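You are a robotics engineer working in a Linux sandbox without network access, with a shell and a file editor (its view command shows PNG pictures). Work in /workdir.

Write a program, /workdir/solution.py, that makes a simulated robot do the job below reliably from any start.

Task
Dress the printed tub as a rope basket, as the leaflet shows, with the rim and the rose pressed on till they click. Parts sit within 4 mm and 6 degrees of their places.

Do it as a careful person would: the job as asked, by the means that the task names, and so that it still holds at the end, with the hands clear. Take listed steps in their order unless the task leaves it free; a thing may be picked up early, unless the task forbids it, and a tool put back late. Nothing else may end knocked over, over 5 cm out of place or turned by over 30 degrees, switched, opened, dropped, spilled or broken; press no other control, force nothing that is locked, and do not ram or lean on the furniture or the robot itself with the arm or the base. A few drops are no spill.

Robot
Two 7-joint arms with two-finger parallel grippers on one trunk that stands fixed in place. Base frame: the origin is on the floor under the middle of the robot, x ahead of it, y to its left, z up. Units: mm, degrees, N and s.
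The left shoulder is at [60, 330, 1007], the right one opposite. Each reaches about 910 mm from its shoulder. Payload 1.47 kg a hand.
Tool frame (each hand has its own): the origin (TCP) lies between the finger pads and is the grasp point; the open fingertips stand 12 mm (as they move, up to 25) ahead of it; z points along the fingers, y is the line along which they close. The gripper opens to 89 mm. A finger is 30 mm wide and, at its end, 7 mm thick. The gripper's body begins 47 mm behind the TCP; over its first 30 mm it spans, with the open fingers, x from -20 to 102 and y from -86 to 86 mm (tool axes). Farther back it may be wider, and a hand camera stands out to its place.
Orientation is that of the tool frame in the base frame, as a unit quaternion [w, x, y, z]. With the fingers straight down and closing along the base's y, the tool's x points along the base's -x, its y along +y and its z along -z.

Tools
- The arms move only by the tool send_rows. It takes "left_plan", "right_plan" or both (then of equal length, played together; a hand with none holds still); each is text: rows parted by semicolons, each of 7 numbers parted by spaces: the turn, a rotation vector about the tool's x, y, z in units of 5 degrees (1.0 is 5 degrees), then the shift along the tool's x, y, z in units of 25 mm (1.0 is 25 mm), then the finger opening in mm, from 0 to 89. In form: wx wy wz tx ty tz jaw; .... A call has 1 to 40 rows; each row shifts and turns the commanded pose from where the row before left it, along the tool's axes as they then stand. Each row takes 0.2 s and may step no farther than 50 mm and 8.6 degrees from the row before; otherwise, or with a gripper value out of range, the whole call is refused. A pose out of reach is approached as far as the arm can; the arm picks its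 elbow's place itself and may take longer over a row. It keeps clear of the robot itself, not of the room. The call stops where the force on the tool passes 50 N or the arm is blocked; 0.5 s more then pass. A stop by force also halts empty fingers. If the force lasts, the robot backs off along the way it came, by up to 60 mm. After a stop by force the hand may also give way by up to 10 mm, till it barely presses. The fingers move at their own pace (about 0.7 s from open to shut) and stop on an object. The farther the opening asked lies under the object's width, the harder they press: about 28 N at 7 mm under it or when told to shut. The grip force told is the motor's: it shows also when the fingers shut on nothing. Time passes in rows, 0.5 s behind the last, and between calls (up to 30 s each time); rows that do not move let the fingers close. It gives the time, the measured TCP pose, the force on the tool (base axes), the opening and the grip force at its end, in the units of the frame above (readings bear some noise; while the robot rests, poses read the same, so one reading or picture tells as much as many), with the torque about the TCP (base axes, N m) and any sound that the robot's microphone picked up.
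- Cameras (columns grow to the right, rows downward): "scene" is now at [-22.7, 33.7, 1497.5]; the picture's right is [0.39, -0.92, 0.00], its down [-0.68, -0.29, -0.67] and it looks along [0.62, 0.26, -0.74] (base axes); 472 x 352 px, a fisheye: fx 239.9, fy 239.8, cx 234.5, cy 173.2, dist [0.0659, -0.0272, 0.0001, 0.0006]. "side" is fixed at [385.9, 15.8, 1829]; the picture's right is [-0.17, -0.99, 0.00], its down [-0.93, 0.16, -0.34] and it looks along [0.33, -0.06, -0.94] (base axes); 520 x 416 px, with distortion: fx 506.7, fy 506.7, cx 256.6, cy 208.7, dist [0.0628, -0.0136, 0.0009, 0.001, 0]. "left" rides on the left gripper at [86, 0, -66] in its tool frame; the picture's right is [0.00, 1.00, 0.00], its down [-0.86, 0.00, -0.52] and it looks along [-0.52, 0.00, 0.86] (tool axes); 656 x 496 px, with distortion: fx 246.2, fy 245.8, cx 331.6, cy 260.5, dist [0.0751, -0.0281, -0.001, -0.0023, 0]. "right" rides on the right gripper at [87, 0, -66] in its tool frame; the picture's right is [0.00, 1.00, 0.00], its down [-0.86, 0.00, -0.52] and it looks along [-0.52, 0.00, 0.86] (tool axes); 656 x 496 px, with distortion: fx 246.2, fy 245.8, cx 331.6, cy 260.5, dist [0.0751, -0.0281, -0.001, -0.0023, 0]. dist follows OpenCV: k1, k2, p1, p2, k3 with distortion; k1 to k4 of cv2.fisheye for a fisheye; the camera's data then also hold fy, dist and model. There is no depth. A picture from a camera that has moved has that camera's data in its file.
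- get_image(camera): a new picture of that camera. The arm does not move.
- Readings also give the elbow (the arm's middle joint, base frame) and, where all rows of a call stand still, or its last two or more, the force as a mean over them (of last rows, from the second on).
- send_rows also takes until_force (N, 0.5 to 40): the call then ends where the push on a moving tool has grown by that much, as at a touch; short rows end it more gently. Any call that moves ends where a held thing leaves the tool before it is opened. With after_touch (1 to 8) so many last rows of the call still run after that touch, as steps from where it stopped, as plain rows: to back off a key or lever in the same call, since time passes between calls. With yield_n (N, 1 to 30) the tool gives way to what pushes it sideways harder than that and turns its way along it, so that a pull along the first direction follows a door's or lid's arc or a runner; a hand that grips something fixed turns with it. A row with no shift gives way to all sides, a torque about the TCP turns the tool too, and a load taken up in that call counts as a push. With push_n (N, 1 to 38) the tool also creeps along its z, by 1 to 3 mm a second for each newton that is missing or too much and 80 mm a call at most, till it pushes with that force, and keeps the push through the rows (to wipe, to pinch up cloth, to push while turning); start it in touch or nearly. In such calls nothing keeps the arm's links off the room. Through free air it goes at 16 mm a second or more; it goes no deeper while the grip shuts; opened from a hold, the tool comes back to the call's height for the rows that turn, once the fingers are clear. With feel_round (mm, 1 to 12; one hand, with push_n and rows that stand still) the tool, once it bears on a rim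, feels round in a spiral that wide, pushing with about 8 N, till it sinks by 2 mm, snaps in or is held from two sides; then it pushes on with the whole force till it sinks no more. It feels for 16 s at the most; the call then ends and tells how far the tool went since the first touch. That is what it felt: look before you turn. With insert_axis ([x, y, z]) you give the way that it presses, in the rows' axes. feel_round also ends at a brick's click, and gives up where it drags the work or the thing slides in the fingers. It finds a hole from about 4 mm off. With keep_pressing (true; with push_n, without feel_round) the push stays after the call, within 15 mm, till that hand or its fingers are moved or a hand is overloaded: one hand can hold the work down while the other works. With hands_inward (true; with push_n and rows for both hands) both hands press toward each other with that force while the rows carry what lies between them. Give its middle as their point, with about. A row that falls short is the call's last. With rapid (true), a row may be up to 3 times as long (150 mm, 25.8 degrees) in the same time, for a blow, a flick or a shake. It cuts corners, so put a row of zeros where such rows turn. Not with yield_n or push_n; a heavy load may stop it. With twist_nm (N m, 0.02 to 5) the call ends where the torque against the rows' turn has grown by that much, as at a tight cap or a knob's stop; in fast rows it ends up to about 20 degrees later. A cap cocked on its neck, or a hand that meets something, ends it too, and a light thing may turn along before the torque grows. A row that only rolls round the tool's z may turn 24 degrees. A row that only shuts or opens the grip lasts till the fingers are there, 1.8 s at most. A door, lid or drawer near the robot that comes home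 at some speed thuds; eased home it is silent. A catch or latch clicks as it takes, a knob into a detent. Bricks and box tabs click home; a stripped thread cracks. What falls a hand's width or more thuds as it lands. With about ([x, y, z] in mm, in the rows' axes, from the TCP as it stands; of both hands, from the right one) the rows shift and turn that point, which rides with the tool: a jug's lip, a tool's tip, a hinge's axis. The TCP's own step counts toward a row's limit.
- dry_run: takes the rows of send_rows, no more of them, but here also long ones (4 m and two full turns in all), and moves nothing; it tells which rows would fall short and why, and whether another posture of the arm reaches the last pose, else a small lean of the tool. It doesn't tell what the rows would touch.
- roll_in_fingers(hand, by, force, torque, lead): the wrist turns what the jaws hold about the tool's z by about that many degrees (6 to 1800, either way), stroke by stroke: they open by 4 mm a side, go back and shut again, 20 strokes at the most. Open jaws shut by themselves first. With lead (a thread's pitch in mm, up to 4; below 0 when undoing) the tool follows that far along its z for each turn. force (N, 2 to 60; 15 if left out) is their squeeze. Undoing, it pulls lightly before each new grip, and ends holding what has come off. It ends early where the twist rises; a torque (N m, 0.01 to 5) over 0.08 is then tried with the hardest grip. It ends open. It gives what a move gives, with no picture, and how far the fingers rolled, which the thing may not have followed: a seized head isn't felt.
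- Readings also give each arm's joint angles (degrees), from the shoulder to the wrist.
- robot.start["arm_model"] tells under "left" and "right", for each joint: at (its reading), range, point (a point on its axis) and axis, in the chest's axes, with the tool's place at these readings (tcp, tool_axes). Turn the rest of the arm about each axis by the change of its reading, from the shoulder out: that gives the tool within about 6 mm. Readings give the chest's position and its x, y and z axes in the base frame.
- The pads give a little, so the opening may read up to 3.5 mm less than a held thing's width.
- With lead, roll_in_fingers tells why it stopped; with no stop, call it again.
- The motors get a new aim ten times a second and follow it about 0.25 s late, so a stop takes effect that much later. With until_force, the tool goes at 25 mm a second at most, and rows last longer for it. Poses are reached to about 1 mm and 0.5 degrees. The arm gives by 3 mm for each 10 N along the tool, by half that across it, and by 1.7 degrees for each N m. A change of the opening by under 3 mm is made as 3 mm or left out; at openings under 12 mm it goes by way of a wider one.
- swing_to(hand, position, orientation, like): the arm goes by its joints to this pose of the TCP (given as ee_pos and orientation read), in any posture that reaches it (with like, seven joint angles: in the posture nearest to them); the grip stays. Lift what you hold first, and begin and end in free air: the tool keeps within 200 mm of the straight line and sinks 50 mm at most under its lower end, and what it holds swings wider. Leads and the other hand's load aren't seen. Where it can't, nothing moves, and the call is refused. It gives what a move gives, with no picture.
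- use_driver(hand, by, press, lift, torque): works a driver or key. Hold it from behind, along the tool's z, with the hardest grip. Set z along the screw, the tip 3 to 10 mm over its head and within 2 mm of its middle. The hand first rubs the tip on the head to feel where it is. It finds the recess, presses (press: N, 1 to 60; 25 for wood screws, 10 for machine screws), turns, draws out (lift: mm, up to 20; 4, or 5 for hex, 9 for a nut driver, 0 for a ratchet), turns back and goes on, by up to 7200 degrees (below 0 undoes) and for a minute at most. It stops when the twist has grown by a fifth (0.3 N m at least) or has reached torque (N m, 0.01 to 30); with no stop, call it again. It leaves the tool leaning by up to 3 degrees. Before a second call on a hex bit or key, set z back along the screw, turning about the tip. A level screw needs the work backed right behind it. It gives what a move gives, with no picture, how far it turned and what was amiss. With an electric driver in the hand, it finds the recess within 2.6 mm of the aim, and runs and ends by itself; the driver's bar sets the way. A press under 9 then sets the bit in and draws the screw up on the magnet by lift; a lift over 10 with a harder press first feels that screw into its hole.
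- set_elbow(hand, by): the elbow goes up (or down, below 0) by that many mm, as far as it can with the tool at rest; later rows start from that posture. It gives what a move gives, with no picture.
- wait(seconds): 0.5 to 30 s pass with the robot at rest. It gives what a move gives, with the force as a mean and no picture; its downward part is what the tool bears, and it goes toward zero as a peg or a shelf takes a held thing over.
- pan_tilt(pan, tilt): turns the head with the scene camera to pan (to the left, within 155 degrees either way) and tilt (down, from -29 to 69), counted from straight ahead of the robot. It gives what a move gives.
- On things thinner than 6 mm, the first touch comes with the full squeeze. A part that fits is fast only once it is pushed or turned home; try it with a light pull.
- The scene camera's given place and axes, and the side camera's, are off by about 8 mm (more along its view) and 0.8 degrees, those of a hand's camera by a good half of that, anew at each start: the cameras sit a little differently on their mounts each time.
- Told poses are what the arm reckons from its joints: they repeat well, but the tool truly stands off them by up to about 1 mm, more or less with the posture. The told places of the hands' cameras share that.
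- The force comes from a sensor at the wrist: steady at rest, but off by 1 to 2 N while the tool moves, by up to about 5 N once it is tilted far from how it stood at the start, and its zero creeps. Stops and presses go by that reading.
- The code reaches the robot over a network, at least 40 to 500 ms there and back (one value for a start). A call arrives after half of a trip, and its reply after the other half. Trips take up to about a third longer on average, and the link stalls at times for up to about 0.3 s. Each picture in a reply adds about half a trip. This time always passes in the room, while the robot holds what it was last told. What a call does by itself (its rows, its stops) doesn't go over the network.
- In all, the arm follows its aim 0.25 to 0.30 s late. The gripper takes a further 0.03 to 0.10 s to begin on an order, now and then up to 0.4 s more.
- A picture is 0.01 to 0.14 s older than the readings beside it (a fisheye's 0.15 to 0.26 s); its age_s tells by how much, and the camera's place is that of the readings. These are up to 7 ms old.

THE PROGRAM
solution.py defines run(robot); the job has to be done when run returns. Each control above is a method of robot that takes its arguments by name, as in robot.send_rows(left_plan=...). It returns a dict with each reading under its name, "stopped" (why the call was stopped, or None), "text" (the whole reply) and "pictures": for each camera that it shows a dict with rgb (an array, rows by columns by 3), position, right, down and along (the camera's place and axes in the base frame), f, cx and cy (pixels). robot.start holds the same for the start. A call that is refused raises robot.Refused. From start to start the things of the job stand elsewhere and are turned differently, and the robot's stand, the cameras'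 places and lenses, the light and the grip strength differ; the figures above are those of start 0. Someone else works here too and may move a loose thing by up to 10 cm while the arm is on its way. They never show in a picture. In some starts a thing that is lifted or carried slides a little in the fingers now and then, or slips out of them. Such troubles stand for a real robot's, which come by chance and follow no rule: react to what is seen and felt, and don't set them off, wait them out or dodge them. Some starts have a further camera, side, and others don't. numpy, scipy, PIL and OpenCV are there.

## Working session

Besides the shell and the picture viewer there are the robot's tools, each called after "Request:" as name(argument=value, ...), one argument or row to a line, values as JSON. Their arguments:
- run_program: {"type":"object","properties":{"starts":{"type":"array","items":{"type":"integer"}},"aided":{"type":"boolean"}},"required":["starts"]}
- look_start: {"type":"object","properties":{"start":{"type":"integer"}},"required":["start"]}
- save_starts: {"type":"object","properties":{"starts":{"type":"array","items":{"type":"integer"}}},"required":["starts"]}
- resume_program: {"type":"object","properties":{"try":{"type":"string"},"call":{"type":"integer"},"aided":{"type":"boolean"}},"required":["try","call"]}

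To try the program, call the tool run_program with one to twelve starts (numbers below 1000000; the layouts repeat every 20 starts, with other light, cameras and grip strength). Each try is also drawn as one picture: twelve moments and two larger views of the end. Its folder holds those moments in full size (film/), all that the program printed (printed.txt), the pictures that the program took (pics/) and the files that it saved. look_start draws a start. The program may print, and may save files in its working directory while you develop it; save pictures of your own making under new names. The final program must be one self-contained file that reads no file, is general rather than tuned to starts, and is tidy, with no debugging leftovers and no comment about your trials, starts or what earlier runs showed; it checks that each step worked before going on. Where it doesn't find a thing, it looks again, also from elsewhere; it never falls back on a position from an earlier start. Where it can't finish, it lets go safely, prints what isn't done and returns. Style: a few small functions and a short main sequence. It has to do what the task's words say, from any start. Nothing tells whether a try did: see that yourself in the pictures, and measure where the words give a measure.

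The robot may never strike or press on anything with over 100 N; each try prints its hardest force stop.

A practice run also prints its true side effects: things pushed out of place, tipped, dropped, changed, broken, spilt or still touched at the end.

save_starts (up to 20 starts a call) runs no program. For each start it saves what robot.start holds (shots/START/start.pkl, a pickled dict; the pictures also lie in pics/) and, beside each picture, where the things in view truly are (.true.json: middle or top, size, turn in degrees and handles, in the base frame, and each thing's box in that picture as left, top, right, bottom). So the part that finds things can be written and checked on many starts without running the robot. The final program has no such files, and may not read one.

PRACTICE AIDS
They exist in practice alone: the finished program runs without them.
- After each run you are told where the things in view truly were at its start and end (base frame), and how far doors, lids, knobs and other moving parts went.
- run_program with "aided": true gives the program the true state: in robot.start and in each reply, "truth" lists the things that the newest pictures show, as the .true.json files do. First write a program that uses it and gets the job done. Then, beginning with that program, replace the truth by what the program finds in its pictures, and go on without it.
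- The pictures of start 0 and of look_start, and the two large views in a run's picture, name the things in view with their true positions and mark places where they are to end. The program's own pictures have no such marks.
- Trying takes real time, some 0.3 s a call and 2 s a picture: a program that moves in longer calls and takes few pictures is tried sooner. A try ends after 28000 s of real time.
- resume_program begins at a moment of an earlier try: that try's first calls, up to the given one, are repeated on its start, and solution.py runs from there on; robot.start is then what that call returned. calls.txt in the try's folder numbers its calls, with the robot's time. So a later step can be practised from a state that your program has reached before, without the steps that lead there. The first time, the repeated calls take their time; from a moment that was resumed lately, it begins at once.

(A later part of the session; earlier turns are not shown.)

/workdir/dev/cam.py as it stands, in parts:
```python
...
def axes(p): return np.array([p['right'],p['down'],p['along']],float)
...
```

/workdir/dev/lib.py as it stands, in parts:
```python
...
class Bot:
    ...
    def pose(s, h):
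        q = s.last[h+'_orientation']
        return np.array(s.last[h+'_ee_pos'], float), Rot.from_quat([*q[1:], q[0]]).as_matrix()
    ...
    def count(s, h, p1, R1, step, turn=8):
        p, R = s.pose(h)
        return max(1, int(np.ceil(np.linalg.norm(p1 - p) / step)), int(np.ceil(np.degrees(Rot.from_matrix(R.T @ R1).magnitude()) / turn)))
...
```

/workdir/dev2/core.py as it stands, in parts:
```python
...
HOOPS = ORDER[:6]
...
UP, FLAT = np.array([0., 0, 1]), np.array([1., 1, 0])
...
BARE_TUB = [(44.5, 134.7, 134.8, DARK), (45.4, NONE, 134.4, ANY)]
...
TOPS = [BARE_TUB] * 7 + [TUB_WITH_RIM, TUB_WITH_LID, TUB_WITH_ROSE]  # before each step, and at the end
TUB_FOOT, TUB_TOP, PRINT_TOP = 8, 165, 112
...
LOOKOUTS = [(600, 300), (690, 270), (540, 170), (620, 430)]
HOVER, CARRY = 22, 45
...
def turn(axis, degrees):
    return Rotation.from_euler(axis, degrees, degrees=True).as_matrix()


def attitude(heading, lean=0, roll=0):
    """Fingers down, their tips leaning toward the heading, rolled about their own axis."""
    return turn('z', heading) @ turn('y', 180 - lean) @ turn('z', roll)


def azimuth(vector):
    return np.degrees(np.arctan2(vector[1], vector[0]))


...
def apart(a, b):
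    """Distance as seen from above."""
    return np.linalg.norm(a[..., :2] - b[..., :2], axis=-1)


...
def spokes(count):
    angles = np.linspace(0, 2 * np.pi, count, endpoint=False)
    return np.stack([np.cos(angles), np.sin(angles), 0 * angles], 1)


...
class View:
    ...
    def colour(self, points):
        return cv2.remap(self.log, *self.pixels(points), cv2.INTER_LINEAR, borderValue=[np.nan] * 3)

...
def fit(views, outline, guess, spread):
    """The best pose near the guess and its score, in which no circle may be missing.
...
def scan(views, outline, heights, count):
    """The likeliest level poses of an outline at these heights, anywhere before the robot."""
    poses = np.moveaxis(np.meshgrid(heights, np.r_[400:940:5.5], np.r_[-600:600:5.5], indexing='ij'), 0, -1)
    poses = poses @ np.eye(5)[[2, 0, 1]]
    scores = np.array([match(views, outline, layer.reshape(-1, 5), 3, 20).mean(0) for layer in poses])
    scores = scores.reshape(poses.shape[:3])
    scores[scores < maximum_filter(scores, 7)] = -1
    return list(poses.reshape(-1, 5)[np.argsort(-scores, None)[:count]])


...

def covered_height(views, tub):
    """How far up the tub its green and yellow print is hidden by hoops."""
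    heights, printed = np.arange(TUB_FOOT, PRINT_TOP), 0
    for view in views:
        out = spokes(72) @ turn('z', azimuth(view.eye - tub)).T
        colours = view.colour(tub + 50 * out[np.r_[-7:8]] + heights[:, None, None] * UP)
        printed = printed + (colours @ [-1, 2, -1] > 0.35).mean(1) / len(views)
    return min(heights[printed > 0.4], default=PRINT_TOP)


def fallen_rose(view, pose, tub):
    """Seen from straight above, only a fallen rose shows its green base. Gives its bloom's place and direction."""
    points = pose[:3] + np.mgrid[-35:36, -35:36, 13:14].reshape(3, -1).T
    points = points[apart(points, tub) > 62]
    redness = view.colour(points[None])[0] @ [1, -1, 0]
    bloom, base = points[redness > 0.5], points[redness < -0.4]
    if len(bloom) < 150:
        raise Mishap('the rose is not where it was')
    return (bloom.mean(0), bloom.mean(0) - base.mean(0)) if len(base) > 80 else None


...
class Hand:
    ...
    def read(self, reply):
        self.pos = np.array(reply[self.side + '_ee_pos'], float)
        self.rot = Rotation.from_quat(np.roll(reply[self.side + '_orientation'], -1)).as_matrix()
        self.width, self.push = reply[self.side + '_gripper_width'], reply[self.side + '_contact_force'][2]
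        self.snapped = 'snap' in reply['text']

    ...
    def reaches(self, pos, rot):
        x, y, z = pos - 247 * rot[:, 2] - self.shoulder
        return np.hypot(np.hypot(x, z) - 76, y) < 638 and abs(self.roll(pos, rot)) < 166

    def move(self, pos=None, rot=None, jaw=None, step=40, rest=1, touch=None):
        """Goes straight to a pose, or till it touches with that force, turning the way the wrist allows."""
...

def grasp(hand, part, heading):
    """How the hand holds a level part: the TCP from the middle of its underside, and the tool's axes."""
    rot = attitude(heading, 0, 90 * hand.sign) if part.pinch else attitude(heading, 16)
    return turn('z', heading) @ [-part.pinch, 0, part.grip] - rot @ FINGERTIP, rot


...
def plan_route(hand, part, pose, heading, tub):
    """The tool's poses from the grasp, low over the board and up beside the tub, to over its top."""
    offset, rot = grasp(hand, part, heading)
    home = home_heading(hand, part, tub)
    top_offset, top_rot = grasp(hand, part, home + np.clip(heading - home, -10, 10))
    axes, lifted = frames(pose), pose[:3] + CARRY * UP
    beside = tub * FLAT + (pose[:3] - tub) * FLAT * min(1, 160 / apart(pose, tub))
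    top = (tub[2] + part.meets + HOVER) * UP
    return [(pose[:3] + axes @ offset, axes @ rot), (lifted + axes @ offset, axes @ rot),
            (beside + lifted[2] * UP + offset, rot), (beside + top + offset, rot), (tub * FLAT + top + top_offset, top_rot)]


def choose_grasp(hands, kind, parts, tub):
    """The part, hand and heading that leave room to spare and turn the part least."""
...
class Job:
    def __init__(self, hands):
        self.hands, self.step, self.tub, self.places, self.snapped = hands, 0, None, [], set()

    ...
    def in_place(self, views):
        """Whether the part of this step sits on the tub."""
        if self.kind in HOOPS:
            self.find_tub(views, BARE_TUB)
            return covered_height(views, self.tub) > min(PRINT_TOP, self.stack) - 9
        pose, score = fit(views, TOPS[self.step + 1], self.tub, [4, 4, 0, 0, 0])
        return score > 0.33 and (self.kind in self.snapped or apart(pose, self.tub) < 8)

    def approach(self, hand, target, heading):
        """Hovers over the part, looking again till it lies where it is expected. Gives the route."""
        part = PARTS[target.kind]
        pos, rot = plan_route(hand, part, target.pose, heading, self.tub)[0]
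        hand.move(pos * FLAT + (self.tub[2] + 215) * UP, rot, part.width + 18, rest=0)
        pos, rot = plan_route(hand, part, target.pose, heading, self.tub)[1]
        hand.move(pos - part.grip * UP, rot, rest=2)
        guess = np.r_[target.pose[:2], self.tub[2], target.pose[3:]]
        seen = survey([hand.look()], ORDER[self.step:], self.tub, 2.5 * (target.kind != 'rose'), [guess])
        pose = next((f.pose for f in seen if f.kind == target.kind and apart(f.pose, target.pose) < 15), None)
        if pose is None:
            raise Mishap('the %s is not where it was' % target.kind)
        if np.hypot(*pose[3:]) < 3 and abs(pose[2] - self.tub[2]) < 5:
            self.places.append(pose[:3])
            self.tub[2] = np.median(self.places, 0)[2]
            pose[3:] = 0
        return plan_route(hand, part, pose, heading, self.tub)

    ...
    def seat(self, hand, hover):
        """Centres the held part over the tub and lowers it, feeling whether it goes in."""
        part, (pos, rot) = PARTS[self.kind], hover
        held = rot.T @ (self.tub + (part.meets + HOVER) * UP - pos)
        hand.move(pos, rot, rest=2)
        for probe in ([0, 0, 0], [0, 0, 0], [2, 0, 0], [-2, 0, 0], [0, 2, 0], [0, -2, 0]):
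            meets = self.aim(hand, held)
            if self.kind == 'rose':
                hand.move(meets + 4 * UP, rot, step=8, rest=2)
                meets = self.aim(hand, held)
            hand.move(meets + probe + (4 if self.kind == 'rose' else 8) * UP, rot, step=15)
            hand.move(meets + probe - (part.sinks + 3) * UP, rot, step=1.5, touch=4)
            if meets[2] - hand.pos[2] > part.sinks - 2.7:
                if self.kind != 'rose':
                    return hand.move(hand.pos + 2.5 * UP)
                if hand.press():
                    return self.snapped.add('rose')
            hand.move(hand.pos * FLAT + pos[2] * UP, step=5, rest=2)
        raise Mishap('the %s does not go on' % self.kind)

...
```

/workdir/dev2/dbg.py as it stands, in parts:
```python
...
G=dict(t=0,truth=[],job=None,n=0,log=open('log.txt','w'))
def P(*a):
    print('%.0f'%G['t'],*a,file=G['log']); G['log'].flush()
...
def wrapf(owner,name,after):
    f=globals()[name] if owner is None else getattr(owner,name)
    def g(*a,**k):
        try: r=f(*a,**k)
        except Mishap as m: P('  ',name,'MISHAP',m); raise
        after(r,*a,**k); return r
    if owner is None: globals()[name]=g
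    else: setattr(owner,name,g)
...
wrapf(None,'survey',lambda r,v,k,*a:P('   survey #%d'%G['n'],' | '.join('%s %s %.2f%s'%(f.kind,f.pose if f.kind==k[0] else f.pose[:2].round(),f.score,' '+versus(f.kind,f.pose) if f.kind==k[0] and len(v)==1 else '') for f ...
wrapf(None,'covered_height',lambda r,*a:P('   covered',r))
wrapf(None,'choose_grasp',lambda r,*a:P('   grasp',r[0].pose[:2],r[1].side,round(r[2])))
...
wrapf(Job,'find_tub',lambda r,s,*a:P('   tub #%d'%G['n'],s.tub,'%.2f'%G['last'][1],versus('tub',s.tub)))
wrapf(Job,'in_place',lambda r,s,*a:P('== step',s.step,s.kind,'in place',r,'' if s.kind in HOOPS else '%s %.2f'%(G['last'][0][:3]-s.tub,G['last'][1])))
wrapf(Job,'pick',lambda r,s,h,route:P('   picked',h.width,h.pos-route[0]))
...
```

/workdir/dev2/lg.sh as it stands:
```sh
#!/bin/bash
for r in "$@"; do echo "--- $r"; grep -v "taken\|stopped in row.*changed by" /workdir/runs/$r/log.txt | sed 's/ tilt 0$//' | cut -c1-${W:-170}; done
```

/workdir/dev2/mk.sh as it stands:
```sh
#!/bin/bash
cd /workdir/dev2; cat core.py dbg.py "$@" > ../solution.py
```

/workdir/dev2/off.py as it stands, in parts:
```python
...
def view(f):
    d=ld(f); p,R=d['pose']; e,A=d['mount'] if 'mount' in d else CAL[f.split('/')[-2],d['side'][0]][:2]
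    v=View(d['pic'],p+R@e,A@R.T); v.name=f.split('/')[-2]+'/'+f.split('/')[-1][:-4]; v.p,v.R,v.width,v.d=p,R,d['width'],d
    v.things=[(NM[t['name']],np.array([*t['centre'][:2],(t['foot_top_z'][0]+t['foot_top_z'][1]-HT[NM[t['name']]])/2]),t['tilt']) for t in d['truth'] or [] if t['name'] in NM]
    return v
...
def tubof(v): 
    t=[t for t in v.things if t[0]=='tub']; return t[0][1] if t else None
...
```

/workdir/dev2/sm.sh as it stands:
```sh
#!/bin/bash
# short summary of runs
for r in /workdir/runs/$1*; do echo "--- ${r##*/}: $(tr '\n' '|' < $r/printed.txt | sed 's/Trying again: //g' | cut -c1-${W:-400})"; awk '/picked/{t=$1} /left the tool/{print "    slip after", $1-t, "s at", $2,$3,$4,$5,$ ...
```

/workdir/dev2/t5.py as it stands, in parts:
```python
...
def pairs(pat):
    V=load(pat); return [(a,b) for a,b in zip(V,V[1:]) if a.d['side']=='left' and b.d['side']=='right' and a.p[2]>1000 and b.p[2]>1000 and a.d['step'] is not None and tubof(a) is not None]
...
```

```bash
cd /workdir/dev2; python - <<'E'
s=open('core.py').read()
def rep(a,b,n=1):
    global s
    assert s.count(a)==n,(a,s.count(a)); s=s.replace(a,b)
a=s.index('def covered_height('); b=s.index('def fallen_rose(')
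s=s[:a]+'''def covered_height(view, tub):
    """How far up the tub its green and yellow print is hidden by hoops."""
    tub, heights = fit([view], BARE_TUB, tub, [3, 3, 0, 0, 0])[0][:3], np.arange(TUB_FOOT, PRINT_TOP)
    front = spokes(72)[np.r_[-7:8]] @ turn('z', azimuth(view.eye - tub)).T
    printed = view.colour(tub + 50 * front + heights[:, None, None] * UP) @ [-1, 2, -1] > 0.35
    return min(heights[printed.mean(1) > 0.5], default=PRINT_TOP)


'''+s[b:]
rep("return covered_height(views, self.tub) > min(PRINT_TOP, self.stack) - 9","return min(covered_height(view, self.tub) for view in views) > min(PRINT_TOP, self.stack) - 5.5")
rep("np.r_[400:940:5.5]","np.r_[400:850:5.5]")
rep("self.snapped = 'snap' in reply['text']","self.stopped, self.snapped = bool(reply.get('stopped')), 'snap' in reply['text']")
rep('''def grasp(hand, part, heading):
    """How the hand holds a level part: the TCP from the middle of its underside, and the tool's axes."""
    rot = attitude(heading, 0, 90 * hand.sign) if part.pinch else attitude(heading, 16)
''','''def grasp(hand, part, heading, lean=0):
    """How the hand holds a level part: the TCP from the middle of its underside, and the tool's axes."""
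    rot = attitude(heading, lean, 90 * hand.sign) if part.pinch else attitude(heading, 16 + lean)
''')
rep('''    top_offset, top_rot = grasp(hand, part, home + np.clip(heading - home, -10, 10))
    axes, lifted''','''    top = (tub[2] + part.meets + HOVER) * UP
    for lean in range(5):  # a slight lean, where the arm needs it to reach
        top_offset, top_rot = grasp(hand, part, home + np.clip(heading - home, -10, 10), lean)
        if hand.reaches(tub * FLAT + top + top_offset, top_rot):
            break
    axes, lifted''')
rep('''apart(pose, tub))
    top = (tub[2] + part.meets + HOVER) * UP
''','''apart(pose, tub))
''')
rep('''            self.places.append(pose[:3])
            self.tub[2] = np.median(self.places, 0)[2]
            pose[3:] = 0
''','''            pose[2:] = self.tub[2], 0, 0
            self.places.append(pose[:3])
''')
rep("self.hands, self.step, self.tub, self.places, self.snapped = hands, 0, None, [], set()","self.hands, self.step, self.tub = hands, 0, None\n        self.places, self.levels, self.snapped = [], [], set()")
rep('''(part.sinks + 3) * UP, rot, step=1.5, touch=4)
            if meets[2] - hand.pos[2] > part.sinks - 2.7:
                if self.kind != 'rose':
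                    return hand.move(hand.pos + 2.5 * UP)
''','''(part.sinks + 4) * UP, rot, step=1.5, touch=4)
            sunk = meets[2] - hand.pos[2]
            if sunk > part.sinks / 2:
                if self.kind in HOOPS and hand.stopped:  # the inner finger stands on the tub's lip
                    self.levels.append(self.tub[2] + part.sinks - sunk - 0.5)
                    self.tub[2] = np.median(self.levels)
                if self.kind != 'rose':
                    return hand.move(hand.pos + (2.5 + max(0, sunk - part.sinks)) * UP)
''')
open('core.py','w').write(s)
s=open('dbg.py').read()
rep("wrapf(None,'covered_height',lambda r,*a:P('   covered',r))","_cov=covered_height\ndef covered_height(*a):\n    r=_cov(*a); G['cov']=G.get('cov',[])[-1:]+[int(r)]; return r")
rep("'' if s.kind in HOOPS else","(G['cov'],s.stack) if s.kind in HOOPS else")
open('dbg.py','w').write(s)
E
./mk.sh; cat > res.py <<'E'
import sys,glob,re
E
echo ok
```

```text
ok
```

Request:
run_program(
  starts=[14,15,16,25,29,22,28,24,33,39],
  aided=true,
)

```text
start 14: the program ran to its end; ended at 508 s after 234 calls; force stops 0; side effects: none; picture: runs/032_start14/film.png
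truly, at the start (base frame, mm): printed tub middle [712.0, 0.0, 816.0], turned -90.0 degrees; braid hoop middle [602.0, 190.0, 761.0], turned -90.0 degrees; braid hoop middle [752.0, -190.0, 761.0], turned -90.0 degrees; plait hoop middle [602.0, 340.0, 755.0], turned -90.0 degrees; pearl hoop middle [752.0, -340.0, 756.0], turned -90.0 degrees; plait hoop middle [602.0, -340.0, 755.0], turned -90.0 degrees; braid hoop middle [752.0, 190.0, 761.0], turned -90.0 degrees; coiled tub lid middle [602.0, -190.0, 765.0], turned -90.0 degrees; satin rim middle [752.0, 340.0, 757.0], turned -90.0 degrees; rose knob middle [587.0, -20.0, 762.0], turned -90.0 degrees; grey work board middle [677.0, 0.0, 744.0], turned -90.0 degrees
truly, at the end (base frame, mm): printed tub middle [712.0, -3.0, 816.0], turned -90.0 degrees; braid hoop middle [712.0, -5.0, 857.0], turned -89.0 degrees; braid hoop middle [712.0, -3.0, 769.0], turned -90.0 degrees; plait hoop middle [711.0, -4.0, 839.0], turned -90.0 degrees; pearl hoop middle [711.0, -4.0, 826.0], turned -86.0 degrees; plait hoop middle [712.0, -2.0, 813.0], turned -92.0 degrees; braid hoop middle [712.0, -5.0, 794.0], turned -91.0 degrees; coiled tub lid middle [712.0, -3.0, 896.0], turned -90.0 degrees; satin rim middle [712.0, -3.0, 879.0], turned -90.0 degrees; rose knob middle [712.0, -3.0, 919.0], turned -90.0 degrees; leaflet middle [960.0, -240.0, 873.0], turned -90.0 degrees; grey work board middle [677.0, 0.0, 744.0], turned -90.0 degrees
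The basket is dressed.

start 15: the program ran to its end; ended at 523 s after 233 calls; force stops 0; side effects: none; picture: runs/032_start15/film.png
truly, at the start (base frame, mm): printed tub middle [712.0, 0.0, 816.0], turned -90.0 degrees; braid hoop middle [602.0, 190.0, 761.0], turned -90.0 degrees; braid hoop middle [752.0, -190.0, 761.0], turned -90.0 degrees; plait hoop middle [602.0, 340.0, 755.0], turned -90.0 degrees; pearl hoop middle [752.0, -340.0, 756.0], turned -90.0 degrees; plait hoop middle [602.0, -340.0, 755.0], turned -90.0 degrees; braid hoop middle [752.0, 190.0, 761.0], turned -90.0 degrees; coiled tub lid middle [602.0, -190.0, 765.0], turned -90.0 degrees; satin rim middle [752.0, 340.0, 757.0], turned -90.0 degrees; rose knob middle [587.0, -20.0, 762.0], turned -90.0 degrees; grey work board middle [677.0, 0.0, 744.0], turned -90.0 degrees
truly, at the end (base frame, mm): printed tub middle [714.0, 0.0, 816.0], turned -90.0 degrees; braid hoop middle [712.0, 0.0, 857.0], turned -91.0 degrees; braid hoop middle [714.0, -1.0, 769.0], turned -89.0 degrees; plait hoop middle [713.0, 0.0, 839.0], turned -89.0 degrees; pearl hoop middle [713.0, -1.0, 826.0], turned -88.0 degrees; plait hoop middle [713.0, -1.0, 813.0], turned -90.0 degrees; braid hoop middle [713.0, 0.0, 794.0], turned -91.0 degrees; coiled tub lid middle [714.0, 0.0, 896.0], turned -89.0 degrees; satin rim middle [714.0, 0.0, 879.0], turned -89.0 degrees; rose knob middle [714.0, 0.0, 919.0], turned -90.0 degrees; grey work board middle [677.0, 0.0, 744.0], turned -90.0 degrees; leaflet middle [960.0, -240.0, 873.0], turned -90.0 degrees; napkin middle [876.0, 562.0, 758.0], its own corners [[880.0, 675.0, 741.0], [917.0, 583.0, 741.0], [835.0, 468.0, 741.0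], [790.0, 622.0, 741.0]], 33% lying open
Trying again: the fingers are empty
The basket is dressed.

start 16: the program ran to its end; ended at 601 s after 280 calls; force stops 0; side effects: none; picture: runs/032_start16/film.png
truly, at the start (base frame, mm): printed tub middle [712.0, 0.0, 816.0], turned -90.0 degrees; braid hoop middle [602.0, 190.0, 761.0], turned -90.0 degrees; braid hoop middle [752.0, -190.0, 761.0], turned -90.0 degrees; plait hoop middle [602.0, 340.0, 755.0], turned -90.0 degrees; pearl hoop middle [752.0, -340.0, 756.0], turned -90.0 degrees; plait hoop middle [602.0, -340.0, 755.0], turned -90.0 degrees; braid hoop middle [752.0, 190.0, 761.0], turned -90.0 degrees; coiled tub lid middle [602.0, -190.0, 765.0], turned -90.0 degrees; satin rim middle [752.0, 340.0, 757.0], turned -90.0 degrees; rose knob middle [587.0, -20.0, 762.0], turned -90.0 degrees
truly, at the end (base frame, mm): printed tub middle [713.0, 2.0, 816.0], turned -90.0 degrees; braid hoop middle [711.0, 2.0, 857.0], turned -91.0 degrees; braid hoop middle [713.0, 4.0, 769.0], turned -89.0 degrees; plait hoop middle [712.0, 1.0, 813.0], turned -90.0 degrees; pearl hoop middle [713.0, 1.0, 826.0], turned -84.0 degrees; plait hoop middle [711.0, 3.0, 839.0], turned -167.0 degrees; braid hoop middle [712.0, 1.0, 794.0], turned -90.0 degrees; coiled tub lid middle [712.0, 2.0, 896.0], turned -91.0 degrees; satin rim middle [713.0, 2.0, 879.0], turned -89.0 degrees; rose knob middle [712.0, 2.0, 919.0], turned -90.0 degrees; grey work board middle [677.0, 0.0, 744.0], turned -90.0 degrees; leaflet middle [960.0, -240.0, 873.0], turned -90.0 degrees; napkin middle [876.0, 562.0, 758.0], its own corners [[880.0, 675.0, 741.0], [917.0, 583.0, 741.0], [835.0, 468.0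, 741.0], [790.0, 622.0, 741.0]], 33% lying open
Trying again: the fingers are empty
Trying again: a plait hoop was neither loose nor in its place
Trying again: a plait hoop was neither loose nor in its place
Trying again: the fingers are empty
The basket is dressed.

start 25: the program ran to its end; ended at 565 s after 243 calls; force stops 0; side effects: none; picture: runs/032_start25/film.png
truly, at the start (base frame, mm): printed tub middle [712.0, 0.0, 816.0], turned -90.0 degrees; braid hoop middle [602.0, 190.0, 761.0], turned -90.0 degrees; braid hoop middle [752.0, -190.0, 761.0], turned -90.0 degrees; plait hoop middle [602.0, 340.0, 755.0], turned -90.0 degrees; pearl hoop middle [752.0, -340.0, 756.0], turned -90.0 degrees; plait hoop middle [602.0, -340.0, 755.0], turned -90.0 degrees; braid hoop middle [752.0, 190.0, 761.0], turned -90.0 degrees; coiled tub lid middle [602.0, -190.0, 765.0], turned -90.0 degrees; satin rim middle [752.0, 340.0, 757.0], turned -90.0 degrees; rose knob middle [587.0, -20.0, 762.0], turned -90.0 degrees; grey work board middle [677.0, 0.0, 744.0], turned -90.0 degrees
truly, at the end (base frame, mm): printed tub middle [712.0, 0.0, 816.0], turned -90.0 degrees; braid hoop middle [711.0, -1.0, 857.0], turned -90.0 degrees; braid hoop middle [712.0, 0.0, 769.0], turned -90.0 degrees; plait hoop middle [712.0, 1.0, 839.0], turned -92.0 degrees; pearl hoop middle [713.0, -1.0, 826.0], turned -88.0 degrees; plait hoop middle [712.0, -2.0, 813.0], turned -88.0 degrees; braid hoop middle [713.0, -1.0, 794.0], turned -95.0 degrees; coiled tub lid middle [711.0, -1.0, 896.0], turned -90.0 degrees; satin rim middle [712.0, 0.0, 879.0], turned -91.0 degrees; rose knob middle [711.0, -1.0, 919.0], turned -81.0 degrees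; grey work board middle [677.0, 0.0, 744.0], turned -90.0 degrees; napkin middle [876.0, 562.0, 758.0], its own corners [[880.0, 675.0, 741.0], [917.0, 583.0, 741.0], [835.0, 468.0, 741.0], [790.0, 622.0, 741.0]], 33% lying open; leaflet middle [997.0, -238.0, 873.0], turned -93.0 degrees
Trying again: the rose has turned in the fingers
The basket is dressed.

start 29: the program ran to its end; ended at 487 s after 217 calls; force stops 0; side effects: none; picture: runs/032_start29/film.png
truly, at the start (base frame, mm): printed tub middle [712.0, 0.0, 816.0], turned -90.0 degrees; braid hoop middle [602.0, 190.0, 761.0], turned -90.0 degrees; braid hoop middle [752.0, -190.0, 761.0], turned -90.0 degrees; plait hoop middle [602.0, 340.0, 755.0], turned -90.0 degrees; pearl hoop middle [752.0, -340.0, 756.0], turned -90.0 degrees; plait hoop middle [602.0, -340.0, 755.0], turned -90.0 degrees; braid hoop middle [752.0, 190.0, 761.0], turned -90.0 degrees; coiled tub lid middle [602.0, -190.0, 765.0], turned -90.0 degrees; satin rim middle [752.0, 340.0, 757.0], turned -90.0 degrees; rose knob middle [587.0, -20.0, 762.0], turned -90.0 degrees; grey work board middle [677.0, 0.0, 744.0], turned -90.0 degrees
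truly, at the end (base frame, mm): printed tub middle [714.0, -2.0, 816.0], turned -90.0 degrees; braid hoop middle [713.0, -3.0, 794.0], turned -91.0 degrees; braid hoop middle [713.0, -2.0, 857.0], turned -90.0 degrees; plait hoop middle [716.0, -2.0, 813.0], turned -94.0 degrees; pearl hoop middle [715.0, -2.0, 826.0], turned -92.0 degrees; plait hoop middle [713.0, -3.0, 839.0], turned -90.0 degrees; braid hoop middle [715.0, -3.0, 769.0], turned -94.0 degrees; coiled tub lid middle [713.0, -2.0, 896.0], turned -90.0 degrees; satin rim middle [714.0, -2.0, 879.0], turned -93.0 degrees; rose knob middle [713.0, -2.0, 919.0], turned -90.0 degrees; leaflet middle [960.0, -240.0, 873.0], turned -90.0 degrees; grey work board middle [677.0, 0.0, 744.0], turned -90.0 degrees
The basket is dressed.

start 22: the program ran to its end; ended at 666 s after 333 calls; force stops 0; side effects: none; picture: runs/032_start22/film.png
truly, at the start (base frame, mm): printed tub middle [712.0, 0.0, 816.0], turned -90.0 degrees; braid hoop middle [602.0, 190.0, 761.0], turned -90.0 degrees; braid hoop middle [752.0, -190.0, 761.0], turned -90.0 degrees; plait hoop middle [602.0, 340.0, 755.0], turned -90.0 degrees; pearl hoop middle [752.0, -340.0, 756.0], turned -90.0 degrees; plait hoop middle [602.0, -340.0, 755.0], turned -90.0 degrees; braid hoop middle [752.0, 190.0, 761.0], turned -90.0 degrees; coiled tub lid middle [602.0, -190.0, 765.0], turned -90.0 degrees; satin rim middle [752.0, 340.0, 757.0], turned -90.0 degrees; rose knob middle [587.0, -20.0, 762.0], turned -90.0 degrees
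truly, at the end (base frame, mm): printed tub middle [712.0, 2.0, 816.0], turned -89.0 degrees; braid hoop middle [711.0, 3.0, 857.0], turned -90.0 degrees; braid hoop middle [712.0, 2.0, 769.0], turned -91.0 degrees; plait hoop middle [711.0, 2.0, 813.0], turned -90.0 degrees; pearl hoop middle [712.0, 4.0, 826.0], turned -90.0 degrees; plait hoop middle [710.0, 2.0, 839.0], turned -88.0 degrees; braid hoop middle [713.0, 2.0, 794.0], turned -94.0 degrees; coiled tub lid middle [710.0, 2.0, 896.0], turned -90.0 degrees; satin rim middle [712.0, 2.0, 879.0], turned -93.0 degrees; rose knob middle [710.0, 2.0, 919.0], turned -90.0 degrees; grey work board middle [677.0, 0.0, 744.0], turned -90.0 degrees; leaflet middle [986.0, -238.0, 873.0], turned -91.0 degrees; napkin middle [876.0, 562.0, 758.0], its own corners [[880.0, 675.0, 741.0], [917.0, 583.0, 741.0], [835.0, 468.0, 741.0], [790.0, 622.0, 741.0]], 33% lying open
Trying again: the lid does not go on
Trying again: the rose does not go on
The basket is dressed.

start 28: the program ran to its end; ended at 603 s after 249 calls; force stops 0; side effects: none; picture: runs/032_start28/film.png
truly, at the start (base frame, mm): printed tub middle [712.0, 0.0, 816.0], turned -90.0 degrees; braid hoop middle [602.0, 190.0, 761.0], turned -90.0 degrees; braid hoop middle [752.0, -190.0, 761.0], turned -90.0 degrees; plait hoop middle [602.0, 340.0, 755.0], turned -90.0 degrees; pearl hoop middle [752.0, -340.0, 756.0], turned -90.0 degrees; plait hoop middle [602.0, -340.0, 755.0], turned -90.0 degrees; braid hoop middle [752.0, 190.0, 761.0], turned -90.0 degrees; coiled tub lid middle [602.0, -190.0, 765.0], turned -90.0 degrees; satin rim middle [752.0, 340.0, 757.0], turned -90.0 degrees; rose knob middle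 [587.0, -20.0, 762.0], turned -90.0 degrees
truly, at the end (base frame, mm): printed tub middle [715.0, 0.0, 816.0], turned -90.0 degrees; braid hoop middle [714.0, 0.0, 857.0], turned -91.0 degrees; braid hoop middle [715.0, 0.0, 794.0], turned -93.0 degrees; plait hoop middle [714.0, -1.0, 839.0], turned -89.0 degrees; pearl hoop middle [714.0, -1.0, 826.0], turned -89.0 degrees; plait hoop middle [714.0, -1.0, 813.0], turned -91.0 degrees; braid hoop middle [714.0, 0.0, 769.0], turned -91.0 degrees; coiled tub lid middle [715.0, -1.0, 896.0], turned -90.0 degrees; satin rim middle [715.0, 0.0, 879.0], turned -90.0 degrees; rose knob middle [715.0, -1.0, 919.0], turned -89.0 degrees; leaflet middle [960.0, -240.0, 873.0], turned -90.0 degrees; grey work board middle [677.0, 0.0, 744.0], turned -90.0 degrees
Trying again: the fingers are empty
Trying again: a plait hoop was neither loose nor in its place
The basket is dressed.

start 24: the program ran to its end; ended at 591 s after 284 calls; force stops 0; side effects: none; picture: runs/032_start24/film.png
truly, at the start (base frame, mm): printed tub middle [712.0, 0.0, 816.0], turned -90.0 degrees; braid hoop middle [602.0, 190.0, 761.0], turned -90.0 degrees; braid hoop middle [752.0, -190.0, 761.0], turned -90.0 degrees; plait hoop middle [602.0, 340.0, 755.0], turned -90.0 degrees; pearl hoop middle [752.0, -340.0, 756.0], turned -90.0 degrees; plait hoop middle [602.0, -340.0, 755.0], turned -90.0 degrees; braid hoop middle [752.0, 190.0, 761.0], turned -90.0 degrees; coiled tub lid middle [602.0, -190.0, 765.0], turned -90.0 degrees; satin rim middle [752.0, 340.0, 757.0], turned -90.0 degrees; rose knob middle [587.0, -20.0, 762.0], turned -90.0 degrees; grey work board middle [677.0, 0.0, 744.0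], turned -90.0 degrees
truly, at the end (base frame, mm): printed tub middle [714.0, -1.0, 816.0], turned -90.0 degrees; braid hoop middle [713.0, 0.0, 857.0], turned -90.0 degrees; braid hoop middle [713.0, 0.0, 794.0], turned -90.0 degrees; plait hoop middle [713.0, 0.0, 839.0], turned -91.0 degrees; pearl hoop middle [714.0, 0.0, 826.0], turned -89.0 degrees; plait hoop middle [713.0, -1.0, 813.0], turned -90.0 degrees; braid hoop middle [714.0, -2.0, 769.0], turned -91.0 degrees; coiled tub lid middle [713.0, -1.0, 896.0], turned -88.0 degrees; satin rim middle [714.0, -1.0, 879.0], turned -90.0 degrees; rose knob middle [713.0, -1.0, 919.0], turned -80.0 degrees; grey work board middle [677.0, 0.0, 744.0], turned -90.0 degrees; napkin middle [876.0, 562.0, 758.0], its own corners [[880.0, 675.0, 741.0], [917.0, 583.0, 741.0], [835.0, 468.0, 741.0], [790.0, 622.0, 741.0]], 33% lying open; leaflet middle [993.0, -236.0, 873.0], turned -85.0 degrees
Trying again: the fingers are empty
Trying again: the braid is not where it was
Trying again: a braid hoop was neither loose nor in its place
Trying again: the rose has turned in the fingers
The basket is dressed.

start 33: the program ran to its end; ended at 516 s after 193 calls; force stops 0; side effects: none; picture: runs/032_start33/film.png
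truly, at the start (base frame, mm): printed tub middle [712.0, 0.0, 816.0], turned -90.0 degrees; braid hoop middle [602.0, 190.0, 761.0], turned -90.0 degrees; braid hoop middle [752.0, -190.0, 761.0], turned -90.0 degrees; plait hoop middle [602.0, 340.0, 755.0], turned -90.0 degrees; pearl hoop middle [752.0, -340.0, 756.0], turned -90.0 degrees; plait hoop middle [602.0, -340.0, 755.0], turned -90.0 degrees; braid hoop middle [752.0, 190.0, 761.0], turned -90.0 degrees; coiled tub lid middle [602.0, -190.0, 765.0], turned -90.0 degrees; satin rim middle [752.0, 340.0, 757.0], turned -90.0 degrees; rose knob middle [587.0, -20.0, 762.0], turned -90.0 degrees
truly, at the end (base frame, mm): printed tub middle [713.0, 0.0, 816.0], turned -90.0 degrees; braid hoop middle [713.0, 1.0, 857.0], turned -90.0 degrees; braid hoop middle [713.0, 0.0, 794.0], turned -87.0 degrees; plait hoop middle [714.0, 0.0, 813.0], turned -92.0 degrees; pearl hoop middle [712.0, -1.0, 826.0], turned -89.0 degrees; plait hoop middle [712.0, -1.0, 839.0], turned -89.0 degrees; braid hoop middle [713.0, -1.0, 769.0], turned -92.0 degrees; coiled tub lid middle [602.0, -190.0, 765.0], turned -90.0 degrees; satin rim middle [713.0, 0.0, 880.0], turned -90.0 degrees; rose knob middle [587.0, -20.0, 762.0], turned -90.0 degrees; leaflet middle [960.0, -240.0, 873.0], turned -90.0 degrees; grey work board middle [677.0, 0.0, 744.0], turned -90.0 degrees
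Trying again: the braid is not where it was
Trying again: no rim is in sight and reach
Trying again: no rim is in sight and reach
Trying again: the tub is not to be seen
Trying again: the tub is not to be seen
Trying again: no rim is in sight and reach
Trying again: no rim is in sight and reach
Trying again: no rim is in sight and reach
Trying again: the tub is not to be seen
Trying again: no rim is in sight and reach
Not done: rim, lid, rose

start 39: the program ran to its end; ended at 584 s after 266 calls; force stops 0; side effects: none; picture: runs/032_start39/film.png
truly, at the start (base frame, mm): printed tub middle [712.0, 0.0, 816.0], turned -90.0 degrees; braid hoop middle [602.0, 190.0, 761.0], turned -90.0 degrees; braid hoop middle [752.0, -190.0, 761.0], turned -90.0 degrees; plait hoop middle [602.0, 340.0, 755.0], turned -90.0 degrees; pearl hoop middle [752.0, -340.0, 756.0], turned -90.0 degrees; plait hoop middle [602.0, -340.0, 755.0], turned -90.0 degrees; braid hoop middle [752.0, 190.0, 761.0], turned -90.0 degrees; coiled tub lid middle [602.0, -190.0, 765.0], turned -90.0 degrees; satin rim middle [752.0, 340.0, 757.0], turned -90.0 degrees; rose knob middle [587.0, -20.0, 762.0], turned -90.0 degrees; grey work board middle [677.0, 0.0, 744.0], turned -90.0 degrees
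truly, at the end (base frame, mm): printed tub middle [713.0, 1.0, 816.0], turned -90.0 degrees; braid hoop middle [712.0, 0.0, 857.0], turned -92.0 degrees; braid hoop middle [713.0, 1.0, 769.0], turned -90.0 degrees; plait hoop middle [713.0, 2.0, 813.0], turned -91.0 degrees; pearl hoop middle [714.0, 2.0, 826.0], turned -88.0 degrees; plait hoop middle [712.0, 1.0, 839.0], turned -89.0 degrees; braid hoop middle [713.0, 1.0, 794.0], turned -90.0 degrees; coiled tub lid middle [711.0, 1.0, 896.0], turned -90.0 degrees; satin rim middle [713.0, 1.0, 879.0], turned -92.0 degrees; rose knob middle [711.0, 1.0, 919.0], turned -90.0 degrees; grey work board middle [677.0, 0.0, 744.0], turned -90.0 degrees; leaflet middle [960.0, -240.0, 873.0], turned -90.0 degrees
Trying again: a braid hoop was neither loose nor in its place
Trying again: a pearl hoop was neither loose nor in its place
Trying again: the braid is not where it was
Trying again: the tub is not to be seen
Trying again: the tub is not to be seen
The basket is dressed.
```

```bash
cd /workdir/dev2; ./sm.sh 032 | grep -v "^--- .*: The basket is dressed.|$" | cut -c1-150
```

```text
--- 032_start15: the fingers are empty|The basket is dressed.|
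    slip after 5 s at right [ 626.5 -138.4 917.1] lid
--- 032_start16: the fingers are empty|a plait hoop was neither loose nor in its place|a plait hoop was neither loose nor in its place|the fingers are
    slip after 4 s at right [ 610.9 -180.7 823.5] plait
    slip after 4 s at right [ 627.2 -133.7 950.9] lid
--- 032_start22: the lid does not go on|the rose does not go on|The basket is dressed.|
--- 032_start24: the fingers are empty|the braid is not where it was|a braid hoop was neither loose nor in its place|the rose has turned in the finger
    slip after 3 s at right [ 696.5 -182.9 894. braid
--- 032_start25: the rose has turned in the fingers|The basket is dressed.|
--- 032_start28: the fingers are empty|a plait hoop was neither loose nor in its place|The basket is dressed.|
    slip after 5 s at right [ 697.5 -182.6 944.9] braid
--- 032_start33: the braid is not where it was|no rim is in sight and reach|no rim is in sight and reach|the tub is not to be seen|the tub is not to b
--- 032_start39: a braid hoop was neither loose nor in its place|a pearl hoop was neither loose nor in its place|the braid is not where it was|the tub
```

```bash
cd /workdir/dev2; W=150 ./lg.sh 032_start33 | grep -A14 'step 6' | sed -n 1,20p; W=150 ./lg.sh 032_start39 | grep -B9 -A7 'find_tub MISHAP'| cut -c1-140 | head -30;  grep -v taken ../runs/032_start22/log.txt | awk '/step 7 lid/{f=1} f' | grep -v '== step\|held rose'| cut -c1-75 | head -60
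```

```text
392 == step 6 rim in place False [ 5.7 14.1  0. ] 0.03
392    tub #33 [713.7  -3.  749.1] 0.34 err [ 0.7 -3.   0.1]
392    survey #33 rim [749.6 347.5 750.3   1.3   0.1] 1.69 | rose [590. -23.] 0.55 | lid [ 604. -191.] 0.42
392    grasp [749.6 347.5] left -27
403    survey #34 rim [752.6 341.  749.3  -0.7   2.2] 1.63 err [0.6 1.  0.3] tilt 0 | rose [676. 292.] 0.39
413    picked 13.1 [ 0.7 -0.1 -0.2]
423    tub #35 [711.6  -1.1 749.1] 0.49 err [-1.4 -1.1  0.1]
438 == step 6 rim in place False [2.2 4.2 0. ] 0.32
438    tub #37 [703.7   6.8 749.1] 0.37 err [-9.3  6.8  0.1]
438    survey #37 rose [587.  -4.] 0.56 | lid [ 604. -191.] 0.42
438    choose_grasp MISHAP no rim is in sight and reach
438    put_on MISHAP no rim is in sight and reach
448 == step 6 rim in place False [10.3 -3.4  0. ] 0.40
448    tub #39 [703.    7.3 749.1] 0.35 err [-10.    7.3   0.1]
448    survey #39 rose [587.  -7.] 0.55 | lid [ 606. -191.] 0.43
448    choose_grasp MISHAP no rim is in sight and reach
448    put_on MISHAP no rim is in sight and reach
458 == step 6 rim in place False [10.8 -5.   0. ] 0.45
458    find_tub MISHAP the tub is not to be seen
467 == step 6 rim in place False [10.6 -9.7  0. ] 0.15
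479 == step 6 rim in place True [ 1.6 -5.   0. ] 0.41
479 == step 7 lid in place False [ 4.3 -9.5  0. ] 0.19
479    tub #48 [713.4  -4.3 749.6] 0.41 err [ 0.4 -4.3  0.6]
479    survey #48 rose [593. -28.] 0.54 | lid [ 607.  -194.9  750.7    1.     0.6] 0.50
479    grasp [ 607.  -194.9] right -1
490    survey #49 lid [ 602.4 -190.3  749.3    0.8   -0.4] 0.58 err [ 0.4 -0.3  0.3] tilt 0 | rose [644. -34.] 0.30
497    picked 17.6 [0.1 0.2 0.3]
504    tub #50 [713.1   0.1 749.6] 0.61 err [0.1 0.1 0.6]
520 == step 7 lid in place False [-1.9  2.1  0. ] 0.30
520    find_tub MISHAP the tub is not to be seen
525 == step 7 lid in place False [ 1.  -4.5  0. ] 0.10
525    find_tub MISHAP the tub is not to be seen
531 == step 7 lid in place True [-1.5  1.   0. ] 0.48
531 == step 8 rose in place False [  4.3 -10.1   0. ] 0.05
531    tub #56 [711.6   1.  749.6] 0.48 err [-1.4  1.   0.6]
531    survey #56 rose [587.5 -17.7 749.6   0.    0. ] 0.65
535    fallen None
537    grasp [587.5 -17.7] right 0
546    survey #58 rose [587.1 -20.2 749.6   0.    0. ] 0.64 err [ 0.1 -0.2  0.6]
364    tub #37 [715.6  -0.1 749.2] 0.40 err [ 2.6 -0.1  0.2] tilt 0
364    survey #37 rose [591. -22.] 0.55 | lid [ 606.8 -189.8  752.3    3.2 
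364    grasp [ 606.8 -189.8] right 0
376    survey #38 lid [ 602.8 -191.   748.1   -0.4   -0.2] 0.59 err [ 0.8 -
383    picked 17.6 [ 0.5 -0.3  0.2]
393    tub #39 [712.8  -0.  749.2] 0.60 err [-0.2 -0.   0.2] tilt 0
397      right [707.   -0.9 926.7] F 0.6 w 17.6 ['stopped in row 11 (right 
399    tub #40 [712.6  -1.5 749.2] 0.52 err [-0.4 -1.5  0.2] tilt 0
403      right [706.4  -1.4 926.9] F 0.8 w 17.6 ['stopped in row 11 (right 
406    tub #41 [709.   -1.2 749.2] 0.48 err [-4.  -1.2  0.2] tilt 0
410      right [704.7  -1.1 926.4] F 0.9 w 17.6 ['stopped in row 11 (right 
412    tub #42 [712.4  -0.5 749.2] 0.45 err [ 0.4 -0.5  0.2] tilt 0
417      right [703.7   0.3 926.6] F 0.8 w 17.6 ['stopped in row 11 (right 
419    tub #43 [710.6   1.  749.2] 0.47 err [-0.4  0.   0.2] tilt 0
423      right [704.    2.8 926.8] F 0.7 w 17.6 ['stopped in row 11 (right 
425    tub #44 [710.8   0.7 749.2] 0.51 err [-0.2 -1.3  0.2] tilt 0
430      right [704.3  -1.  926.7] F 1.1 w 17.6 ['stopped in row 11 (right 
432    seat MISHAP the lid does not go on
442      right [ 596.9 -190.5  795.8] F 0.6 w 17.6 ['stopped in row 16 (rig
452    put_on MISHAP the lid does not go on
455    tub #46 [713.4   1.2 749.2] 0.43 err [2.4 0.2 0.2] tilt 0
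455    survey #46 rose [591. -22.] 0.54 | lid [ 608.  -188.4  751.8    2.  
455    grasp [ 608.  -188.4] right 0
467    survey #47 lid [ 603.7 -190.7  748.5   -0.2   -0.3] 0.59 err [ 0.7 -
473    picked 17.6 [ 0.2 -0.8  0.1]
481    tub #48 [710.9   0.2 749.2] 0.62 err [-0.1 -0.8  0.2] tilt 0
486      right [704.5   0.7 921.5] F 0.8 w 17.6 ['stopped in row 14 (right 
497    tub #50 [713.   -0.8 749.2] 0.45 err [ 2.  -1.8  0.2] tilt 0
497    survey #50 rose [592.3 -18.8 749.2   0.    0. ] 0.55
501    fallen None
504    grasp [592.3 -18.8] right 0
512    survey #52 rose [586.5 -20.9 749.2   0.    0. ] 0.57 err [-0.5 -0.9 
518    picked 30.7 [ 0.1  0.3 -0.3]
525    tub #53 [710.9  -0.  749.2] 0.66 err [-0.1 -1.   0.2] tilt 0
527    tub #54 [710.9   0.2 749.2] 0.61 err [-0.1 -0.8  0.2] tilt 0
531      right [703.2   0.4 940.9] F 1.6 w 30.7 ['stopped in row 5 (right h
533    tub #55 [710.8   0.2 749.2] 0.65 err [-0.2 -0.8  0.2] tilt 0
535    tub #56 [711.    0.2 749.2] 0.60 err [-0.  -0.8  0.2] tilt 0
539      right [702.1  -1.8 938.8] F 1.1 w 30.7 ['stopped in row 9 (right h
541    tub #57 [710.1   0.5 749.2] 0.61 err [-0.9 -0.5  0.2] tilt 0
544    tub #58 [710.2   0.4 749.2] 0.59 err [-0.8 -0.6  0.2] tilt 0
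548      right [702.8  -1.3 937.7] F 0.7 w 30.7 ['stopped in row 8 (right h
562    press False [703.3  -0.4 938.3]
564    tub #59 [710.6   1.5 749.2] 0.61 err [-0.4 -0.5  0.2] tilt 0
566    tub #60 [710.6   1.8 749.2] 0.58 err [-0.4 -0.2  0.2] tilt 0
570      right [698.6   0.5 940.5] F 1.2 w 30.7 ['stopped in row 7 (right h
572    tub #61 [710.5   1.4 749.2] 0.60 err [-0.5 -0.6  0.2] tilt 0
574    tub #62 [710.8   1.5 749.2] 0.56 err [-0.2 -0.5  0.2] tilt 0
578      right [701.4   2.  941.1] F 1.8 w 30.7 ['stopped in row 7 (right h
580    tub #63 [710.8   1.5 749.2] 0.61 err [-0.2 -0.5  0.2] tilt 0
582    tub #64 [710.8   1.5 749.2] 0.56 err [-0.2 -0.5  0.2] tilt 0
587      right [701.7  -2.  939.2] F 1.4 w 30.7 ['stopped in row 9 (right h
589    seat MISHAP the rose does not go on
598      right [579.2 -21.3 778.6] F 1.2 w 30.7 ['stopped in row 17 (right 
609    put_on MISHAP the rose does not go on
612    tub #66 [713.2   3.3 749.2] 0.53 err [2.2 1.3 0.2] tilt 0
612    survey #66 rose [590.3 -14.3 749.2   0.    0. ] 0.53
616    fallen None
619    grasp [590.3 -14.3] right 0
627    survey #68 rose [585.7 -18.1 749.2   0.    0. ] 0.57 err [-0.3 -0.1 
```

```bash
cd /workdir/dev2; grep 'held rose' ../runs/032_start22/log.txt | cut -c1-110 | sed -n '1,3p;7,8p;13,14p'; cat > t9.py <<'E'
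from off import *
from t5 import pairs
import collections
S=collections.defaultdict(list)
def state(a,b):
    t0=tubof(a); on=[t for t in a.things+b.things if t[0]!='tub' and apart(t[1],t0)<6 and t[2]<3]
    ks=[t[0] for t in on]
    return 9 if 'rose' in ks else 8 if 'lid' in ks else 7 if 'rim' in ks else 6
for run in sorted(glob.glob('/workdir/runs/032_start*')):
  errs=[]
  for a,b in pairs(run.split('/')[-1]+'/*'):
    if a.d['step']<5: continue
    st=state(a,b); t0=tubof(a); g=t0+np.r_[np.random.uniform(-2,2,2),0]
    lk=[i for i,l in enumerate(LOOKOUTS) if abs(l[0]-a.p[0])<5][0]
    for k in (6,7,8,9):
        if abs(k-st)>1: continue
        r=[fit([v],TOPS[k],g,[4,4,0,0,0]) for v in (a,b)]
        S[st,k].append([r[0][1],r[1][1],apart(r[0][0],t0),apart(r[1][0],t0),lk,int(run[-2:])])
for k in sorted(S):
    A=np.array(S[k]); mx=A[:,:2].max(1); mn=A[:,:2].min(1)
    print('true',k[0],'model',k[1],len(A),'max-view: %.2f..%.2f  min-view: %.2f..%.2f'%(mx.min(),mx.max(),mn.min(),mn.max()),'err max',A[:,2:4].max())
    if k[0]==k[1]:
        for r in A[(mn<.4)|(A[:,2:4].max(1)>7)]: print('      %.2f %.2f'%tuple(r[:2]),r[2:])
E
python t9.py
```

```text
525    held rose [ 1.3  0.  -0.   0.   0. ] 0.75 err [ 1.1 -0.3 -0.3] tilt 0
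527    held rose [ 1.2 -0.1 -0.   0.   0. ] 0.67 err [ 1.1 -0.9 -0.4] tilt 0
533    held rose [3.1 1.  0.  0.  0. ] 0.73 err [ 3.  -0.8 -1.5] tilt 9
564    held rose [3.3 1.2 0.  0.  0. ] 0.74 err [ 3.2 -0.3 -1.8] tilt 9
566    held rose [3.  1.5 0.  0.  0. ] 0.68 err [ 3.   0.1 -1.8] tilt 9
640    held rose [-0.  -0.1  0.   0.   0. ] 0.76 err [ 0.3 -0.6  0.2] tilt 0
642    held rose [-0.1 -0.   0.   0.   0. ] 0.66 err [ 1.  -0.9 -0. ] tilt 1
true 6 model 6 13 max-view: 0.58..0.69  min-view: 0.43..0.67 err max 21.733895585178704
      0.43 0.59 [21.7  3.   0.  33. ]
      0.66 0.56 [ 3.   8.9  1.  39. ]
      0.65 0.57 [ 4.4  8.9  0.  39. ]
true 6 model 7 13 max-view: -0.06..0.07  min-view: -0.07..0.01 err max 26.166886358555807
true 7 model 6 30 max-view: 0.07..0.50  min-view: 0.03..0.45 err max 23.257939572022728
true 7 model 7 30 max-view: 0.29..0.62  min-view: 0.27..0.56 err max 25.99458243383484
      0.46 0.56 [11.   4.5  0.  15. ]
      0.47 0.57 [ 8.5  3.7  0.  15. ]
      0.54 0.54 [ 1.9  9.5  0.  16. ]
      0.54 0.54 [ 2.9  7.9  0.  16. ]
      0.54 0.55 [ 2.   7.1  1.  16. ]
      0.51 0.51 [10.4 10.6  0.  22. ]
      0.52 0.52 [ 8.5  8.8  0.  22. ]
      0.53 0.60 [ 8.   3.2  0.  24. ]
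      0.53 0.61 [ 8.1  0.9  0.  24. ]
      0.43 0.56 [16.9  3.   0.  33. ]
      0.52 0.58 [10.8  2.1  1.  33. ]
      0.47 0.60 [ 7.8  2.2  2.  33. ]
      0.27 0.32 [26.   3.3  3.  33. ]
      0.42 0.56 [17.4  3.1  0.  33. ]
      0.51 0.58 [11.   1.7  1.  33. ]
      0.42 0.60 [ 9.   2.7  2.  33. ]
      0.27 0.29 [25.6  3.6  3.  33. ]
      0.43 0.55 [17.1  3.7  0.  33. ]
true 7 model 8 30 max-view: -0.04..0.25  min-view: -0.30..0.18 err max 20.394962409925053
true 8 model 7 14 max-view: 0.00..0.19  min-view: -0.00..0.16 err max 12.816111428991501
true 8 model 8 14 max-view: 0.53..0.63  min-view: 0.44..0.60 err max 4.7469197236013185
true 8 model 9 14 max-view: 0.04..0.09  min-view: 0.00..0.05 err max 36.853897014891416
true 9 model 8 9 max-view: 0.35..0.58  min-view: 0.20..0.38 err max 4.232461167742641
true 9 model 9 9 max-view: 0.63..0.70  min-view: 0.56..0.65 err max 7.249317717514653
      0.65 0.61 [ 3.   7.2  2.  39. ]
```

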